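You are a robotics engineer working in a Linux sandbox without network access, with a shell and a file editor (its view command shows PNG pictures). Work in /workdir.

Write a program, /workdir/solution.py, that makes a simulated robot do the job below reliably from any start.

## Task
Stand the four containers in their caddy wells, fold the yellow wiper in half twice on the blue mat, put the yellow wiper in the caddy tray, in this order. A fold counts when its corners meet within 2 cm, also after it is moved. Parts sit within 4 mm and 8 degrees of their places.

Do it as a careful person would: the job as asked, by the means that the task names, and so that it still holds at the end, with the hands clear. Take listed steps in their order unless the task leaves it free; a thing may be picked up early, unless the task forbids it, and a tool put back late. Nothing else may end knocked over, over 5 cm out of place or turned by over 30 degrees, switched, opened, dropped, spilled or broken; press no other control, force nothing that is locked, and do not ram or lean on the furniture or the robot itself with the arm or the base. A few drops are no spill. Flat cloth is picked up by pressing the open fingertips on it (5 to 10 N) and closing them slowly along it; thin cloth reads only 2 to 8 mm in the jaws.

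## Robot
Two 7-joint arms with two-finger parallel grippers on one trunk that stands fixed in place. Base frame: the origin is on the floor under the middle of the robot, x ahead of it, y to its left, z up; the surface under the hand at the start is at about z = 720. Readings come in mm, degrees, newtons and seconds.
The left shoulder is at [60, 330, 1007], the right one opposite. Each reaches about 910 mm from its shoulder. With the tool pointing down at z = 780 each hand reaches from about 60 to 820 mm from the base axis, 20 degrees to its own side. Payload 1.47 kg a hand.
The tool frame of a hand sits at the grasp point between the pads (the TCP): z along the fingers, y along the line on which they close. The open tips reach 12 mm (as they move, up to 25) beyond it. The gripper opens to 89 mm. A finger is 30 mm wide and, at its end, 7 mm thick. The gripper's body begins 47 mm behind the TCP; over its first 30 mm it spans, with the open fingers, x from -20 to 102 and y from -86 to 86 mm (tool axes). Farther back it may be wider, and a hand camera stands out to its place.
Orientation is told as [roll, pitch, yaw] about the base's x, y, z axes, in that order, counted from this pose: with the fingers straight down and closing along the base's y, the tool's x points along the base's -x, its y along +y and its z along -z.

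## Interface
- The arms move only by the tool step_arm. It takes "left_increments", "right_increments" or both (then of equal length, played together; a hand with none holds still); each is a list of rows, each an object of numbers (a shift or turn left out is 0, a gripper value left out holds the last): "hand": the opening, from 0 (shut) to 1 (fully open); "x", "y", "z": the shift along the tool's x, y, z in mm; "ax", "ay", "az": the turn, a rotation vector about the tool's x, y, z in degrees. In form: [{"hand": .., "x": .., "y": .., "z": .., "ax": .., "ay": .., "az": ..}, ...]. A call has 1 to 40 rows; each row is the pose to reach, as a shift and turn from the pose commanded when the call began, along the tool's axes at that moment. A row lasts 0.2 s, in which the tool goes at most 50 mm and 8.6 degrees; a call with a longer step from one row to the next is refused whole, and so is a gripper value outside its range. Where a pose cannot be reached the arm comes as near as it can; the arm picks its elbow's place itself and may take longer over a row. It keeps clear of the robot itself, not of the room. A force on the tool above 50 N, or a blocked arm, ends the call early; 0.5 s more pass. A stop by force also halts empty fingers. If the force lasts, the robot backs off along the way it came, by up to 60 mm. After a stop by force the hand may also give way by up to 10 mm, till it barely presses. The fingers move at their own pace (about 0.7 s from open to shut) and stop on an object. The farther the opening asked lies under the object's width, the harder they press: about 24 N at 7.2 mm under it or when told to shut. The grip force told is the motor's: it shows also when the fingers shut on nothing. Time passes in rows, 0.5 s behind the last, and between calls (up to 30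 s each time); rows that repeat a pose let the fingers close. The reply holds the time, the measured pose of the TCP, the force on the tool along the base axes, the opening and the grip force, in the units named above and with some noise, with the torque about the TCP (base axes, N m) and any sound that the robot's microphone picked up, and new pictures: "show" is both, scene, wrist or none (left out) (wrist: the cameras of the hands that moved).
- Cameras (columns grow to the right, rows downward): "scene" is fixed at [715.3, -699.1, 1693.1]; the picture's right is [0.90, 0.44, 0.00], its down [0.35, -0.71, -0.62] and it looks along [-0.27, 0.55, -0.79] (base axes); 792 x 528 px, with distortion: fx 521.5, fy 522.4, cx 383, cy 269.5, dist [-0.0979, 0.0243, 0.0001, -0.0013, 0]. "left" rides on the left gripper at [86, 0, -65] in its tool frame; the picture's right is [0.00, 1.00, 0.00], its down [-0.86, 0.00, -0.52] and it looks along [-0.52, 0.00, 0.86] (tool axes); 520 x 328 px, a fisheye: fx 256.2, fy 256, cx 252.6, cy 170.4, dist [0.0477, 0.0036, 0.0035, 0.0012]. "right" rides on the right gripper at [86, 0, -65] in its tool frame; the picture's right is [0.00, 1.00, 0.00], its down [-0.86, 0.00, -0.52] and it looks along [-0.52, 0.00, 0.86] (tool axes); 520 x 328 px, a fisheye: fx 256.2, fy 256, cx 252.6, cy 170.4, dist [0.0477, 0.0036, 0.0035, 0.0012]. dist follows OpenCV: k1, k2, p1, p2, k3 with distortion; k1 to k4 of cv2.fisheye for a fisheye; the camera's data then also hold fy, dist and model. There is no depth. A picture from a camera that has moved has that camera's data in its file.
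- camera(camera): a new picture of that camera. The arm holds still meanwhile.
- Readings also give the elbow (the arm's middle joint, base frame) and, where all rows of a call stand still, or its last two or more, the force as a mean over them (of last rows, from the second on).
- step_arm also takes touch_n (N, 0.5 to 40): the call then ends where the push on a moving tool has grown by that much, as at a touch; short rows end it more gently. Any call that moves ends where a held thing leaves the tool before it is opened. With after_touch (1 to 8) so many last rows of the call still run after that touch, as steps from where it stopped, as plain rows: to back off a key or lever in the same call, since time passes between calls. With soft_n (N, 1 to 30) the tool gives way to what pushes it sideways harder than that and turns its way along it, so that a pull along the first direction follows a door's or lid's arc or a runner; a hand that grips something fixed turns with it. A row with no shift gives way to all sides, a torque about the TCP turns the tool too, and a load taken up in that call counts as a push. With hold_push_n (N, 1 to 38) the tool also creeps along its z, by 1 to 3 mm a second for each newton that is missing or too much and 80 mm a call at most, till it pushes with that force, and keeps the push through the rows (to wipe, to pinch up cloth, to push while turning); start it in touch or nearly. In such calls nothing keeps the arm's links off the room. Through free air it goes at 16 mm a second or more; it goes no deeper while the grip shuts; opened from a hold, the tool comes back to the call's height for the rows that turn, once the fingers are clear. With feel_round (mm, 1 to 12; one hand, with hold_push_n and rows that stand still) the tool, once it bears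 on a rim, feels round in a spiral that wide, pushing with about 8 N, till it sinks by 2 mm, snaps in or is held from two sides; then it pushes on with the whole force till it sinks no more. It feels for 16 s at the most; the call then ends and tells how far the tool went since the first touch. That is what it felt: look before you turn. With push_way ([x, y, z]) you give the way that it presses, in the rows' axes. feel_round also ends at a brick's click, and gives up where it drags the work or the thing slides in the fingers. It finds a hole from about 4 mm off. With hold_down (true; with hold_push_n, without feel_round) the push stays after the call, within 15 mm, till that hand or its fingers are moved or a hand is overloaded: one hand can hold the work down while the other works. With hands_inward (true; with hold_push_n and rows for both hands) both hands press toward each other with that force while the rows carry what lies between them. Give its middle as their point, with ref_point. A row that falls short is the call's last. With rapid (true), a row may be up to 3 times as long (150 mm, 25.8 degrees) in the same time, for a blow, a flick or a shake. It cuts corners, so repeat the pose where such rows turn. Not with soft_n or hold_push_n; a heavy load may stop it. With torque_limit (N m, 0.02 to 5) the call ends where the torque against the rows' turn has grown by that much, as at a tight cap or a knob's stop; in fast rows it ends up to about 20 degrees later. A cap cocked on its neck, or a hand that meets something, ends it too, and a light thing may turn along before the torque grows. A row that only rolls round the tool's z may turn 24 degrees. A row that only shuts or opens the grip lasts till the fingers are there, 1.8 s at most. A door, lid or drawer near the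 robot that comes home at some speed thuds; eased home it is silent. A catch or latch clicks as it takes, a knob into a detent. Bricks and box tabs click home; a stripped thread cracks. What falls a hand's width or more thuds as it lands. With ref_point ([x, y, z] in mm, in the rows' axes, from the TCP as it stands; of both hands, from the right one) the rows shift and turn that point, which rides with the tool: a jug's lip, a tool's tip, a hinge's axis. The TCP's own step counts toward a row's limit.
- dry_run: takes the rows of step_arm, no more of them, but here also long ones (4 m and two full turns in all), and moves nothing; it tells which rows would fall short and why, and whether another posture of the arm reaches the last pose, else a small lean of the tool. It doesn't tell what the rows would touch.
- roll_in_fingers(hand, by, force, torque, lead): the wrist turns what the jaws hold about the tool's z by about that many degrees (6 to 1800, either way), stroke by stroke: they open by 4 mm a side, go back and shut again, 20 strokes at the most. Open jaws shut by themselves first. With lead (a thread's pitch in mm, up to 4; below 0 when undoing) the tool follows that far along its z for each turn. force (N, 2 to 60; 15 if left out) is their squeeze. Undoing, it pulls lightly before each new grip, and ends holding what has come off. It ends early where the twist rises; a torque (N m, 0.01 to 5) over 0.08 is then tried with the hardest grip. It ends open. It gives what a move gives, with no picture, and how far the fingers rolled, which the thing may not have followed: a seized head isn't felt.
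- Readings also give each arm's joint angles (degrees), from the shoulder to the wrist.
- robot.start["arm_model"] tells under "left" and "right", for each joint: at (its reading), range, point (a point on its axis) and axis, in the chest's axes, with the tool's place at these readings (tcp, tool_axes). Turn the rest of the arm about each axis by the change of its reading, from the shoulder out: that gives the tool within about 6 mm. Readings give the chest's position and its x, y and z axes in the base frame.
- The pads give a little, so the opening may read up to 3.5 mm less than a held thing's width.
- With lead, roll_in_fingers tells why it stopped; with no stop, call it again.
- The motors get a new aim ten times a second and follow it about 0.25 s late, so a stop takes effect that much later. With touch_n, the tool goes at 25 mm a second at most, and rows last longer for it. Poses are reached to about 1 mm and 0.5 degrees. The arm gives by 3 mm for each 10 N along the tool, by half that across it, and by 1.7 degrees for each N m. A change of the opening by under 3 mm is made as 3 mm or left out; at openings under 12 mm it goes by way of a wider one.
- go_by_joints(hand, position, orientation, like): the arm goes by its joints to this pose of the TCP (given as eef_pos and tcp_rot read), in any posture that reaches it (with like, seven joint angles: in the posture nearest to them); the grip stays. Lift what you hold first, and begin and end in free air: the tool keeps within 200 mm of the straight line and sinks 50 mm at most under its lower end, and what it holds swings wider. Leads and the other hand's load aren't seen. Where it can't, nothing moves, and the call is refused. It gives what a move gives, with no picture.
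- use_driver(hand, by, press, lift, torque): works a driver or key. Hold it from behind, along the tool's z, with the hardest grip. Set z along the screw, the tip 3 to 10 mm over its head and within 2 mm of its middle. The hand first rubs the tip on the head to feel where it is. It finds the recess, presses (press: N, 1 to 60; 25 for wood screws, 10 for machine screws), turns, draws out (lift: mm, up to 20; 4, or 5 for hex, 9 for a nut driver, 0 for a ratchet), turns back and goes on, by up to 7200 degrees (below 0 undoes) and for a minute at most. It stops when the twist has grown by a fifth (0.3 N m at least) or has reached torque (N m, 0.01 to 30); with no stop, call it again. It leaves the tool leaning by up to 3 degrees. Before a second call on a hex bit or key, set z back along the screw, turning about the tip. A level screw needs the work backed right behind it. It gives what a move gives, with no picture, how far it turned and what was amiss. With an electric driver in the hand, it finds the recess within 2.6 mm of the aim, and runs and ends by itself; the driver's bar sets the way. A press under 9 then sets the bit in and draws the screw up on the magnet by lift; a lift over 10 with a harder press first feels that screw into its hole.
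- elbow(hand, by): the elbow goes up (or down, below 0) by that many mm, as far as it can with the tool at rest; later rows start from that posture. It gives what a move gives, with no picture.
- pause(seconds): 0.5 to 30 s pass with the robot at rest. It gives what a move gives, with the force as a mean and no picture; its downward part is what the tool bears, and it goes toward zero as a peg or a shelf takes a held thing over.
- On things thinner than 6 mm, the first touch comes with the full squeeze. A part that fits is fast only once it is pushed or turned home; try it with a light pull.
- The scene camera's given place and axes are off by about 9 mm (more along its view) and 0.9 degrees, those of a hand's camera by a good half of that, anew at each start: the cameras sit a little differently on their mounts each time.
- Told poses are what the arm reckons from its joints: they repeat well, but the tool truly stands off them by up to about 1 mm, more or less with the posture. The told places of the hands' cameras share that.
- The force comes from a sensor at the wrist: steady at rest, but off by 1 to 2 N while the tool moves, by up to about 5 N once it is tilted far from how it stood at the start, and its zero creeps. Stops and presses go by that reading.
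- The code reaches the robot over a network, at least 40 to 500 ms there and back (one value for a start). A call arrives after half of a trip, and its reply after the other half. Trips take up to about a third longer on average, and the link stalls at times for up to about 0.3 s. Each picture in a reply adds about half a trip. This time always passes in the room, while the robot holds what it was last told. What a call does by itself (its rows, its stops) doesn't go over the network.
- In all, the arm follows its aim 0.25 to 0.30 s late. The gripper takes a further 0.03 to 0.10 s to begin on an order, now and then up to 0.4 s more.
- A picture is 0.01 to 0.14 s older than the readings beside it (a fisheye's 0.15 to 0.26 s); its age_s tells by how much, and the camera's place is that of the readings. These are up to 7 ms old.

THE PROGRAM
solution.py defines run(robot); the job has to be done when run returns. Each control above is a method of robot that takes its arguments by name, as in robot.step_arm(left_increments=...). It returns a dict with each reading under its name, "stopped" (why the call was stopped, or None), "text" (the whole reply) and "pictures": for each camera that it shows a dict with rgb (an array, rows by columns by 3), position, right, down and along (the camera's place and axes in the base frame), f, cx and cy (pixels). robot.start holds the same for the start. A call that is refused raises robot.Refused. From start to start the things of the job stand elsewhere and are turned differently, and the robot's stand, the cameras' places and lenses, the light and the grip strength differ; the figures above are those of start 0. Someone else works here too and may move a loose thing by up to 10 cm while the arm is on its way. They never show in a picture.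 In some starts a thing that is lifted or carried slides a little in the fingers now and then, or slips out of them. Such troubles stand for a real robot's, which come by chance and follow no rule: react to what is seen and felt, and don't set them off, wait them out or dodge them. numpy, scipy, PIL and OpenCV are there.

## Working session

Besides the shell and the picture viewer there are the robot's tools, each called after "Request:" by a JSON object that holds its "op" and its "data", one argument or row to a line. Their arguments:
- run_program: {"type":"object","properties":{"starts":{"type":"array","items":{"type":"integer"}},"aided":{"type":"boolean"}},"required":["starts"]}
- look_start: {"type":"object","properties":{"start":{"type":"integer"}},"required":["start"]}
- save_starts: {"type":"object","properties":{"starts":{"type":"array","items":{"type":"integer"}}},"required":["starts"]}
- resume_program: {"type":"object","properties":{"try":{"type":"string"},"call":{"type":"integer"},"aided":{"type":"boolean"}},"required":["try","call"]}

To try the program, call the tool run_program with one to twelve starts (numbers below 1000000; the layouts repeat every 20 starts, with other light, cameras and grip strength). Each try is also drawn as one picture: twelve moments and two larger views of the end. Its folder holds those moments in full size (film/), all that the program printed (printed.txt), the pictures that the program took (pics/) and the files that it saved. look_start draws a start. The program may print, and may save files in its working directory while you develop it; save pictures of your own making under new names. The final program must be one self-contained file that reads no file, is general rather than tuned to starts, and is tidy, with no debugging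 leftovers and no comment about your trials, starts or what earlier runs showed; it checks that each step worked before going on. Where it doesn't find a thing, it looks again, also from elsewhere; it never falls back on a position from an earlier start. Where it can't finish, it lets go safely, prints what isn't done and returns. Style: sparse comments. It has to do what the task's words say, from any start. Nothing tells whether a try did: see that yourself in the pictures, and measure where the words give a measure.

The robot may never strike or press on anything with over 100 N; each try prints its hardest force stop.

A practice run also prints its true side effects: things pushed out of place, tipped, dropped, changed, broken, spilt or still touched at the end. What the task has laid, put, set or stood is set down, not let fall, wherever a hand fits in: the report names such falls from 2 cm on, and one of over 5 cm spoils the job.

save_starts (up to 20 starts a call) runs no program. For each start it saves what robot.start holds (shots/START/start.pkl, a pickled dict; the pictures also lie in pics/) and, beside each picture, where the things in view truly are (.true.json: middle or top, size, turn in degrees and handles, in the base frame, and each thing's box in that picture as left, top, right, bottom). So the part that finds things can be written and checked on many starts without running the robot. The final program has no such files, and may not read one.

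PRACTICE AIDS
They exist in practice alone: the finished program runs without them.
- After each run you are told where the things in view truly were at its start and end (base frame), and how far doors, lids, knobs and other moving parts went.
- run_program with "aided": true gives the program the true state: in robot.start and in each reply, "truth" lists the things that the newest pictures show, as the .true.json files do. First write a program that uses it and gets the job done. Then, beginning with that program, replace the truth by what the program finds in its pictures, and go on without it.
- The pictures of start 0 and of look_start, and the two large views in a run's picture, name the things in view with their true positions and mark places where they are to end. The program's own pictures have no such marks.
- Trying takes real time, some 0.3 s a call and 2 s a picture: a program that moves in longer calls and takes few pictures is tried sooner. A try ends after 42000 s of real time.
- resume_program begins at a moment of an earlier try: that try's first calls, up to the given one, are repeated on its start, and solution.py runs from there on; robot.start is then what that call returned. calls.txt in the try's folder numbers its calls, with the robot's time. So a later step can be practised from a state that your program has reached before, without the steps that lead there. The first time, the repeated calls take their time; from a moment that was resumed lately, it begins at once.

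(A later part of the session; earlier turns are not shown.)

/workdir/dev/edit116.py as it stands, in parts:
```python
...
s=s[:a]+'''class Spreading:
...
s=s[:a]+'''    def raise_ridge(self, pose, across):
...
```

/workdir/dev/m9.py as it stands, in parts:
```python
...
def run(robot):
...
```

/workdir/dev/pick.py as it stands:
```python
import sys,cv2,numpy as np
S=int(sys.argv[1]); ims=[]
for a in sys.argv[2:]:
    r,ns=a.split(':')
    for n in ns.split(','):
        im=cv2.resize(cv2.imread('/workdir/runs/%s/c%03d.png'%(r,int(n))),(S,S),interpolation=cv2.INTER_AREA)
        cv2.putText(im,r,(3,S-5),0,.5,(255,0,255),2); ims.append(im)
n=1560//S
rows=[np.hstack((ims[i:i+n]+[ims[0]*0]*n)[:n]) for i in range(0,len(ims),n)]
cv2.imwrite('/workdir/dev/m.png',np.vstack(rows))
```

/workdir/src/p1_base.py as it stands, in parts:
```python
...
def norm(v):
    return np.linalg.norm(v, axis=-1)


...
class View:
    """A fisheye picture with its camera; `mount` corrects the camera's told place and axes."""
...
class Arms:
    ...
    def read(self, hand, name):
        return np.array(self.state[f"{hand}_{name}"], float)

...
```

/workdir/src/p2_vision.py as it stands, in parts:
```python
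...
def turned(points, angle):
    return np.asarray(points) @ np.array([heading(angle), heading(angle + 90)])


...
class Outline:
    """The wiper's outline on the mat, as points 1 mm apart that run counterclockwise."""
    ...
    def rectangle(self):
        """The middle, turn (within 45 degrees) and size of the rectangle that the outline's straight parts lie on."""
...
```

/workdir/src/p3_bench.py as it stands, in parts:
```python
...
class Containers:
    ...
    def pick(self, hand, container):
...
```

```bash
cd /workdir && cat dev/L.py | head -30; cat > dev/t7.py <<'E'
import sys,glob,pickle,os
for f in ('p1_base','p2_vision'): exec(open('/workdir/src/%s.py'%f).read())
def note(*a): pass
np.set_printoptions(precision=1,suppress=True,linewidth=200)
def load(r,n):
    p,m,t=pickle.load(open(glob.glob('/workdir/runs/%s/v%03d_*.pkl'%(r,n))[0],'rb'))
    return View(p,m), np.array([x for x in t if x['name']=='yellow wiper'][0]['own_corners'])
if __name__=='__main__':
  for a in sys.argv[1:]:
    r,ns=a.split(':')
    for n in ns.split(','):
        v,C=load(r,int(n)); o=Outline(v,C[:,:2].mean(0),200)
        mid,turn,size=o.rectangle()
        loc=turned(o.points-mid,-turn); d=(np.abs(loc)-size/2).max(1)
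        cs=np.array([[1,1],[-1,1],[-1,-1],[1,-1]])*size/2
        print(r,n,size,'out %.1f in %.1f'%(d.max(),-d.min()),'corner miss',norm(loc[:,None]-cs).min(0),'true',np.sort(norm(C[:,None]-C)[np.triu_indices(4,1)])[:2])
E
python3 dev/t7.py 123_start0:68 123_start1:53 123_start13:56 123_start14:56,65 123_start19:50,59 123_start2:66 123_start5:72 123_start8:64 116_start12:55 116_start14:56 116_start9:53
```

```text
import pickle,sys,time,glob
for f in sorted(glob.glob('/workdir/src/p*.py')): exec(open(f).read())
np.set_printoptions(precision=2,suppress=True,linewidth=170)
def note(*a): pass
def VF(f):
    p,m,t=pickle.load(open(f,'rb'))
    return View(p,m),{x['name']:x for x in (t or [])}
def V(run,n):
    return VF(glob.glob('/workdir/runs/%s/v%03d_*.pkl'%(run if 'start' in run else run+'_*',n))[0])
123_start0 68 [295. 147.] out 1.9 in 2.6 corner miss [4.  2.9 1.7 0.2] true [3.2 5.1]
123_start1 53 [295. 145.] out 2.3 in 3.2 corner miss [4.4 2.3 2.  0.6] true [15.7 16.3]
123_start13 56 [295. 146.] out 1.9 in 2.1 corner miss [2.5 3.1 1.5 0.4] true [3.2 5.1]
123_start14 56 [297. 145.] out 1.9 in 2.9 corner miss [3.9 3.3 1.9 2.4] true [4.1 5.4]
123_start14 65 [301.5 143.5] out 5.5 in 7.8 corner miss [8.5 5.7 2.5 6.5] true [13.2 17.1]
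123_start19 50 [297.5 147.5] out 1.7 in 4.7 corner miss [3.6 5.6 0.3 2.3] true [ 6.8 10. ]
123_start19 59 [294. 143.] out 4.5 in 3.4 corner miss [4.9 2.5 0.9 1.8] true [  8.2 126.1]
123_start2 66 [299.5 146.5] out 2.0 in 4.2 corner miss [5.2 6.  0.8 3.8] true [5.1 9.7]
123_start5 72 [299.5 147. ] out 3.4 in 6.0 corner miss [3.2 8.3 1.1 2.6] true [ 7.9 11.2]
123_start8 64 [290.  157.5] out 6.9 in 6.1 corner miss [5.9 6.9 6.4 6.3] true [33.  96.9]
116_start12 55 [296.  145.5] out 2.0 in 3.3 corner miss [4.7 3.  1.  1.5] true [2.  3.7]
116_start14 56 [295.5 146.5] out 1.3 in 2.8 corner miss [3.7 2.4 1.6 1.2] true [2.  7.3]
116_start9 53 [298.  146.5] out 1.6 in 2.5 corner miss [3.3 3.4 0.8 2.8] true [5.8 6.7]
```

```bash
cd /workdir && python3 dev/sum.py 116 | cut -c1-900; python3 dev/sum.py 123 9 3 7 12 | cut -c1-1500
```

```text
== 0: <stopped in row 5 (right hand): the held thing left the tool; the commanded pose is now the measured on> !(a move ended early (stopped in row 5 (right hand): the held ) <stopped in row 5 (right hand): the held thing left the tool; the commanded pose is now the measured on> !(a move ended early (stopped in row 5 (right hand): the held ) <stopped in row 5 (right hand): the held thing left the tool; the commanded pose is now the measured on> !(a move ended early (stopped in row 5 (right hand): the held ) <stopped in row 5 (right hand): the held thing left the tool; the commanded pose is now the measured on> !(a move ended early (stopped in row 5 (right hand): the held ) seated 4 t377 near275
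 | w2.6 | r q1.2 c1:1 w2.3 g309 | l q1.3 c0:2 w2.6 g244 m292/276/265 | r q1.1 c3:4 w2.3 g241 m288/245/171 | l q1.3 c2:3 <left hand : row 4 (row 4: the arm would meet the other arm; short by 5.0 mm and 1.0 degrees) [[375, 54> !(a move ended early (out of reach) 549.90) | m288/236/150 w8.9 | r q0.5 c3:9 w9.9 g310 | l q1.3 c0:3 w2.3 g245 | r q1.3 c1:1 <right hand : row 2 (row 2: the arm would meet the other arm; short by 18.0 mm and 2.0 degrees) [[573, > !(a move ended early (out of reach) 692.30) | w7.3 !(the wiper does not lie flat 749.00) RESULT False 757.60
== 1: seated 4 t201 near224
 | w2.9 | l q0.8 c1:3 w2.6 g298 | r q1.3 c3:4 w2.6 g281 | l q1.3 c2:3 w3.5 g238 | r q1.2 c1:2 <right hand : row 1 (row 1: the arm would meet the other arm; short by 19.0 mm and 3.0 degrees) [[522, > !(a move ended early (out of reach) 398.20) | w6.7 | r q0.5 c0:4 w3.2 g328 | l q0.5 c1:7 w2.6 g247 m289/272/198 | r q0.9 c3:4 w2.6 g388 | l q1.3 c2:2 w2.6 g243 m291/273/258 !(the wiper does not lie flat 651.80) RESULT False 663.00
== 2: seated 4 t305 near323
 | w2.3 | l q1.3 c1:2 w2.3 g347 | r q1.3 c0:2 w2.3 g247 m293/272/257 | l q1.2 c3:3 <left hand : row 3 (row 3: the arm would meet the other arm; short by 10.0 mm and 2.0 degrees) [[421, 4> !(a move ended early (out of reach) 450.20) | m294/272/253 w2.3 | r q1.2 c3:15 w8.5 g235 | l q1.3 c1:1 w2.3 g318 | r q1.3 c0:3 w2.3 g239 m292/278/265 | l q1.3 c3:1 w2.3 g239 | <right hand : row 4 (row 4: the arm would meet the other arm; short by 18.0 mm and 0.0 degrees) [[622, > r q0.6 c1:55 w6.8 g307 !(the wiper does not lie flat 773.50) RESULT False 788.90
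== 3: <stopped in row 6 (right hand): the held thing left the tool; the commanded pose is now the measured on> !(a move ended early (stopped in row 6 (right hand): the held ) <stopped in row 6 (left hand): the held thing left the tool; the commanded pose is now the measured one> !(a move ended early (stopped in row 6 (left hand): the held t) seated 4 t318 near274
 | w8.4 | r q1.0 c3:12 w4.3 g206 | l q0.2 c0:54 w4.7 g247 m287/158/60 | l q1.3 c1:2 w2.5 g283 | r q0.5 c0:4 w2.5 g235 | r q0.9 c3:2 w2.5 g369 | l q0.2 c1:82 w6.5 g289 | l q1.0 c2:3 w4.7 g250 | r q0.5 c1:8 <right hand : row 5 (row 5: the arm would meet the other arm; short by 7.0 mm and 2.0 degrees) [[573, 3> !(a move ended early (out of reach) 676.40) | w2.8 !(the wiper does not lie flat 729.70) RESULT False 738.00
== 5: <stopped in row 17 (right hand): the held thing left the tool; the commanded pose is now the measured o> !(a move ended early (stopped in row 17 (right hand): the held) !(there is no clear way for the duster can ) !(there is no clear way for the swab canister ) !(there is no clear way for the swab canister ) !(there is no clear way for the swab canister ) !(there is no clear way for the swab canister ) !(there is no clear way for the swab canister ) !(there is no clear way for the swab canister ) !(there is no clear way for the swab canister ) !(there is no clear way for the swab canister ) seated 3 t673 near274
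 RESULT False 677.00
== 7: seated 4 t219 near274
 | w2.6 | l q0.8 c1:128 w11.6 g248 m290/148/20 | r q0.9 c2:4 w2.3 g309 | l q1.3 c0:2 w3.3 g379 | r q1.3 c1:3 w2.3 g252 m294/254/168 | l q1.3 c2:2 <left hand : row 2 (row 2: the arm would meet the other arm; short by 33.0 mm and 4.0 degrees) [[366, 1> !(a move ended early (out of reach) 428.80) | m292/241/174 w5.6 | r q1.2 c1:1 w2.3 g359 | l q1.3 c0:3 w2.6 g244 m290/235/196 | r q1.2 c3:1 w2.3 g242 m287/248/197 !(the wiper does not lie flat 610.00) RESULT False 619.80
== 8: <stopped in row 5 (right hand): the held thing left the tool; the commanded pose is now the measured on> !(a move ended early (stopped in row 5 (right hand): the held ) <stopped in row 7 (right hand): the held thing left the tool; the commanded pose is now the measured on> !(a move ended early (stopped in row 7 (right hand): the held ) !(the lens fluid vial cannot be taken where it lies ) !(the lens fluid vial cannot be taken where it lies ) !(the lens fluid vial cannot be taken where it lies ) !(the lens fluid vial cannot be taken where it lies ) !(the lens fluid vial cannot be taken where it lies ) !(the lens fluid vial cannot be taken where it lies ) !(the lens fluid vial cannot be taken where it lies ) seated 3 t585 near224
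 RESULT False 589.50
== 9: <stopped in row 9 (right hand): the held thing left the tool; the commanded pose is now the measured on> !(the rinse bottle slipped ) seated 4 t203 near274
 | w2.3 | r q1.0 c0:3 <right hand : row 8 (row 8: the arm would meet the other arm; short by 6.0 mm and 2.0 degrees) [[573, 3> !(a move ended early (out of reach) 245.90) | w3.6 | !(the wiper cannot be taken where it lies 307.10) | w3.2 | r q0.5 c0:5 w7.6 g241 | l q1.3 c1:1 w2.3 g259 m296/286/284 | m295/289/287 FLAT t446
 w2.9,4.3 w4.9 w11.2 w11.2 w6.5 !(the fingers did not get both layers in the middle 539.10) RESULT False 551.60
== 12: seated 4 t257 near374
 | w7.1 | r q1.3 c1:1 w2.5 g375 | l q1.3 c0:3 w2.5 g253 m293/280/272 | m293/283/278 FLAT t388
 w2.8,2.8 w4.0 w4.3 w2.8 w2.8 !(the fingers did not get both layers in the middle 478.50) RESULT False 485.60
== 13: seated 4 t223 near424
 | w10.7 | r q1.1 c2:1 w3.0 g316 | l q0.6 c0:9 w3.3 g390 | !(the wiper cannot be taken where it lies 347.60) | w5.2 | r q0.0 c2:23 w5.2 g244 | l q0.1 c1:3 w7.0 g298 | !(the wiper cannot be taken where it lies 497.10) | w7.0 | !(the wiper cannot be taken where it lies 557.50) !(the wiper does not lie flat 565.20) RESULT False 566.00
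== 14: seated 4 t226 near224
 | w2.6 | r q1.2 c1:1 w2.6 g345 | l q1.3 c0:0 w3.2 g252 m294/283/285 | m294/284/284 FLAT t360
 w2.6,2.6 w6.7 w4.8
  P [152. 152.] d 138.99 true ([[5,-2,-6,3],[2,14,2,-17],[7,3,12,1]],32)
  M v62 fan 20.35 curl 3.11 true ([[5,-2,-6,3],[2,14,2,-17],[7,3,12,1]],32) w4.8
  M v64 fan 0.95 curl 10.94 true ([[4,-5,-3,4],[-2,12,-3,-7],[12,4,20,1]],22)
  M v66 fan 24.61 curl 5.16 true ([[3,-4,-2,3],[-2,16,-4,-9],[7,1,10,1]],25) w4.5
  M v68 fan 1.85 curl 11.94 true ([[4,-4,0,1],[2,9,-5,-6],[13,4,21,1]],22) !(the wiper is not in view 538.00) RESULT False 548.30
== 19: !(the swab canister slipped ) !(the duster can slipped ) seated 4 t298 near224
 | w5.3 | l q1.3 c2:2 w2.8 g315 | r q1.3 c3:3 w2.5 g247 m296/273/251 | l q1.3 c0:2 <left hand : row 3 (row 3: the arm would meet the robot's body; short by 21.0 mm and 3.0 degrees) [[319> !(a move ended early (out of reach) 437.10) | m295/274/252 w2.5 | r q0.8 c3:7 w2.5 g359 | l q1.3 c2:0 w3.1 g243 <stopped in row 13 (left hand): the arm was blocked (arm near the other arm); the commanded pose is now> | <right hand : row 3 (row 3: the arm would meet the robot's body; short by 5.0 mm and 0.0 degrees) [[522> r q0.0 c3:6 <right hand : row 1 (row 1: the arm would meet the robot's body; short by 18.0 mm and 6.0 degrees) [[52> !(a move ended early (out of reach) 589.20) | w3.7 | !(the wiper cannot be taken where it lies 651.10) !(the wiper does not lie flat 661.00) RESULT False 663.10
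== 3: seated 4 t200 near274
 | w3.1 | r q0.4 c2:5 w1.9 g265 | l q1.3 c3:3 w0.0 | l q1.0 c3:4 w8.4 g237 m291/265/247 | r q0.9 c1:0 w0.0 | r q0.8 c1:4 w0.0 | r q0.8 c1:2 w2.5 g375 !(the wiper does not lie flat 421.50) | w2.5 | r q1.1 c1:2 w0.0 | r q1.2 c1:2 w0.0 | r q1.2 c1:4 w2.5 g318 | l q1.3 c2:2 w1.9 g251 m291/243/243 | r q1.3 c3:1 w0.0 | r q1.2 c3:2 w0.0 !(the wiper does not lie flat 625.70) RESULT False 639.40
== 7: <stopped in row 5 (right hand): the held thing left the tool; the commanded pose is now the measured on> !(a move ended early (stopped in row 5 (right hand): the held ) seated 4 t249 near274
 | w2.0 | l q1.3 c0:2 w2.0 g318 | r q1.2 c1:3 w0.0 | r q1.2 c1:1 w0.0 | r q1.2 c1:2 w2.3 g253 | l q1.3 c2:3 w2.3 g252 m289/240/197 | r q1.1 c3:1 w0.0 !(the wiper does not lie flat 451.50) | w2.3 | r q1.3 c0:2 w2.0 g347 | l q1.2 c3:1 w0.0 | l q1.2 c3:3 w1.7 <stopped in row 13 (left hand): the held thing left the tool; the commanded pose is now the measured on> !(the wiper slipped out 575.80) | w6.9 | !(the wiper cannot be taken where it lies 631.90) | w2.6 !(the wiper does not lie flat 676.50) RESULT False 683.90
== 9: <stopped in row 5 (right hand): the held thing left the tool; the commanded pose is now the measured on> !(a move ended early (stopped in row 5 (right hand): the held ) <stopped in row 1 (right hand): the held thing left the tool; the commanded pose is now the measured on> !(a move ended early (stopped in row 1 (right hand): the held ) seated 4 t309 near274
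 | w2.0 | r q1.1 c0:2 <right hand : row 5 (row 5: the arm would meet the other arm; short by 12.0 mm and 1.0 degrees) [[572, > <right hand : row 1 (row 1: the arm would meet the other arm; short by 19.0 mm and 0.0 degrees) [[572, > | <right hand : row 1 (row 1: the arm would meet the other arm; short by 19.0 mm and 0.0 degrees) [[572, > r q1.1 c0:2 <right hand : row 5 (row 5: the arm would meet the other arm; short by 17.0 mm and 1.0 degrees) [[572, > <right hand : row 1 (row 1: the arm would meet the other arm; short by 15.0 mm and 0.0 degrees) [[572, > | <right hand : row 1 (row 1: the arm would meet the other arm; short by 15.0 mm and 0.0 degrees) [[572, > r q1.1 c0:2 <right hand : row 5 (row 5: the arm would meet the other arm; short by 22.0 mm and 2.0 degrees) [[572, > | r q1.1 c0:2 <right hand : row 5 (row 5: the arm would meet the other arm; short by 21.0 mm and 2.0 degrees) [[572, > <right hand : row 1 (row 1: the arm would meet the other arm; short by 12.0 mm and 0.0 degrees) [[572, > | <right hand : row 1 (row 1: the arm would meet the other arm; short by 11.0 mm and 0.0 degrees) [[572, > r q1.1 c0:2 !(the wiper cannot be taken where it lies 381.20) | w2.0 !(the wiper does not lie flat 426.20) | w6.5 | r q0.6 c3:5 w1.3 !(the wiper slipped out 494.90) | w5.6 | r q1.3 c1:1 w0.0 | r q1.2 c1:3 w0.0 | r q1.2 c1:4 w2.3 g309 | l q1.0 c0:4 w1.6 g247 m294/283/277 !(the wiper does not lie flat 671.70) RESULT False 676.70
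== 12: seated 4 t254 near374
 | w1.9 | l q1.3 c0:3 w1.9 g327 | r q1.3 c1:2 w0.0 | r q1.2 c1:4 w2.5 g276 m291/239/197 | l q1.3 c2:3 w1.9 g264 | r q1.3 c3:3 w0.0 | r q1.1 c3:4 w1.9 g280 m293/263/257 <stopped in row 4 (right hand): the held thing left the tool; the commanded pose is now the measured on> !(a move ended early (stopped in row 4 (right hand): the held ) !(the wiper does not lie flat 485.00) | m292/264/258 w1.6 | r q0.5 c3:1 w0.0 | r q0.6 c3:2 w1.9 <stopped in row 15 (left hand): the held thing left the tool; the commanded pose is now the measured on> !(the wiper slipped out 546.90) | w0.0 | w7.1 | r q1.3 c1:1 w0.0 | r q1.2 c1:2 w0.0 !(the wiper does not lie flat 658.30) RESULT False 667.20
```

```bash
cd /workdir && python3 - <<'E'
import glob,re,subprocess
args=[]
for d in sorted(glob.glob('runs/116_start*')+glob.glob('runs/123_start*')):
    L=open(d+'/log.txt').read().split('\n')
    for i,l in enumerate(L):
        if 'stretch' in l and 230<float(l.split()[1])<285:
            hang=[x for x in L[i:i+3] if 'T hang' in x]
            nxt=[x for x in L[i:i+14] if re.match(r'  T v\d+',x)]
            if hang and nxt:
                import numpy as np
                C=np.array(eval(hang[0].split()[2])); hi=np.flatnonzero(C[:,2]>1005)
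                if len(hi)==2 and abs(hi[0]-hi[1])!=2:
                    n=int(nxt[0].split()[1][1:]); m=[x for x in L[i:i+16] if 'midline' in x]
                    print(d[5:],n,l.split()[1:3],hang[0][9:],m[0][11:33] if m else '')
                    args.append('%s:%d'%(d[5:],n))
print(len(args))
subprocess.run(['python3','dev/pick.py','222']+args[:35])
E
```

```text
116_start0 72 ['244.52', '2.30'] [[404,267,1028],[417,-11,1025],[426,-13,780],[444,279,789]] d [278,245,293,243,375,375] 0.13 292.86 [276.8 265.1] [
116_start0 74 ['241.54', '2.30'] [[418,271,1028],[429,136,852],[439,5,785],[404,-9,1037]] d [222,147,255,280,361,236] 0.13 288.31 [245.7 171. ] [
116_start0 80 ['245.67', '1.80'] [[406,271,1045],[450,215,792],[440,201,922],[417,4,1065]] d [263,131,245,268,146,347] 0.12 
116_start1 42 ['238.76', '1.90'] [[401,80,835],[395,202,798],[389,208,1049],[392,-61,1032]] d [128,251,270,242,250,352] 0.15 
116_start1 50 ['247.47', '1.25'] [[392,-59,1029],[386,214,1052],[417,216,791],[377,-49,835]] d [274,263,272,195,365,341] 0.14 289.30 [272.4 198.6] [
116_start1 53 ['243.17', '2.10'] [[371,-40,788],[437,230,800],[380,219,1048],[392,-62,1037]] d [278,255,281,251,367,379] 0.14 291.77 [273.  258.9] [
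116_start12 53 ['253.70', '1.90'] [[455,222,1028],[468,-65,1044],[484,-46,771],[500,236,791]] d [288,274,283,242,372,395] 0.15 293.04 [280.9 272.1] [
116_start14 53 ['252.12', '3.20'] [[382,318,1028],[391,36,1032],[406,50,770],[398,333,786]] d [282,263,284,243,373,386] 0.14 294.28 [283.6 285.1] [
116_start19 51 ['247.61', '3.70'] [[385,-60,787],[358,204,800],[393,209,1050],[377,-60,1033]] d [266,252,270,246,376,353] 0.13 296.82 [273.  251.4] [
116_start2 52 ['247.13', '2.45'] [[430,-58,1049],[443,224,1027],[417,204,783],[477,-65,799]] d [283,246,276,254,374,370] 0.14 293.76 [272.2 257.1] [
116_start2 60 ['239.46', '0.90'] [[428,-59,1049],[442,218,1032],[422,200,788],[476,-64,800]] d [278,245,270,254,368,367] 0.14 292.75 [278.7 265.2] [
116_start2 62 ['239.19', '1.05'] [[442,-61,1049],[520,32,850],[445,191,767],[430,215,1039]] d [233,194,273,276,378,278] 0.14 
116_start3 64 ['235.56', '0.90'] [[425,-48,1029],[417,218,1040],[455,47,858],[402,1,752]] d [266,253,127,282,198,361] 0.11 
116_start7 50 ['252.12', '2.65'] [[418,227,1046],[406,-61,1039],[422,-38,776],[405,199,851]] d [288,264,249,197,378,321] 0.15 294.01 [254.6 168.2] [
116_start7 56 ['244.81', '2.50'] [[403,220,1027],[418,-60,1035],[417,-57,829],[456,211,794]] d [281,206,273,239,341,365] 0.17 290.76 [235.3 196.9] [
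116_start7 58 ['242.72', '1.45'] [[419,225,1030],[431,214,842],[469,-53,779],[403,-58,1038]] d [189,277,267,284,378,336] 0.14 287.20 [248.4 197.5] [
116_start9 51 ['259.18', '1.20'] [[419,-2,1037],[403,275,1032],[373,276,769],[422,12,741]] d [278,265,270,296,389,393] 0.10 296.96 [286.8 284.9] [
123_start0 66 ['281.54', '3.65'] [[422,-9,753],[417,-4,1042],[411,278,1029],[451,275,759]] d [289,282,273,286,398,399] 0.10 291.54 [287.9 286.9] [
123_start1 42 ['253.40', '3.10'] [[392,222,1042],[377,-64,1037],[445,-39,791],[427,33,864]] d [286,256,104,262,366,205] 0.16 
123_start1 44 ['238.57', '0.80'] [[426,-65,844],[393,-61,1031],[385,212,1036],[421,184,777]] d [190,273,263,258,340,354] 0.14 289.44 [255.5 224.9] [
123_start1 51 ['264.15', '1.80'] [[400,-41,770],[337,193,787],[392,235,1026],[393,-51,1033]] d [243,249,286,263,377,351] 0.15 295.08 [284.6 280.1] [
123_start12 56 ['264.51', '1.75'] [[526,74,807],[443,-26,1032],[459,223,1037],[490,207,774]] d [260,250,265,142,282,351] 0.13 293.62 [263.  257.5] [
123_start12 59 ['280.21', '1.20'] [[499,-46,767],[446,200,828],[468,234,1038],[456,-46,1006]] d [259,214,282,243,391,304] 0.15 293.62 [263.  257.5] [
123_start13 54 ['274.51', '1.45'] [[487,225,1041],[482,-33,1018],[485,-37,747],[533,242,773]] d [259,271,284,272,394,372] 0.11 293.10 [285.  280.4] [
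123_start14 53 ['259.51', '2.00'] [[385,318,1040],[392,27,1039],[394,173,841],[430,279,773]] d [291,246,131,274,246,368] 0.13 293.47 [276.7 273.3] [
123_start19 48 ['251.64', '1.90'] [[388,214,765],[392,229,1042],[385,-56,1039],[418,-63,771]] d [277,285,270,279,385,399] 0.14 290.14 [284.9 282.2] [
123_start2 55 ['251.27', '1.15'] [[452,79,826],[457,200,780],[436,215,1041],[440,-66,1041]] d [130,262,281,260,255,373] 0.13 
123_start2 64 ['252.49', '1.05'] [[440,244,781],[438,-42,774],[441,-59,1039],[431,222,1035]] d [286,266,281,255,398,371] 0.11 295.86 [267.3 250.8] [
123_start3 45 ['237.33', '0.40'] [[397,204,798],[382,-43,793],[419,-60,1034],[410,213,1016]] d [248,244,274,219,355,341] 0.15 291.95 [265.  247.1] [
123_start3 55 ['251.93', '1.60'] [[417,-35,837],[418,-67,1045],[411,215,1037],[447,196,772]] d [210,282,268,242,320,380] 0.15 291.13 [243.  243.3] [
123_start5 60 ['250.10', '1.40'] [[409,-56,1039],[418,226,1041],[435,74,832],[440,-31,776]] d [282,259,119,266,246,370] 0.13 
123_start5 70 ['251.09', '1.40'] [[418,-63,1036],[402,225,1038],[441,220,766],[386,-50,783]] d [288,275,276,255,392,375] 0.12 294.27 [276.9 268.6] [
123_start7 54 ['253.19', '1.25'] [[417,219,1039],[404,-63,1034],[461,-55,777],[436,83,828]] d [282,263,149,252,382,255] 0.16 289.94 [240.8 197.7] [
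123_start7 56 ['252.23', '1.00'] [[423,-67,840],[417,-65,1030],[410,218,1037],[420,176,775]] d [190,283,266,252,347,351] 0.17 289.94 [240.8 197.7] [
123_start8 59 ['251.97', '1.00'] [[385,-15,799],[404,124,837],[392,269,1037],[381,-20,1038]] d [145,247,289,239,371,248] 0.12 
123_start8 61 ['252.06', '1.30'] [[386,265,1039],[434,207,775],[442,-34,861],[392,-23,1040]] d [275,256,186,288,352,353] 0.17 291.01 [237.3 203.6] [
123_start9 71 ['247.42', '0.45'] [[400,-17,767],[418,-14,1043],[408,251,1029],[437,252,760]] d [277,266,271,272,375,389] 0.13 294.65 [283.6 277. ] [
37
```

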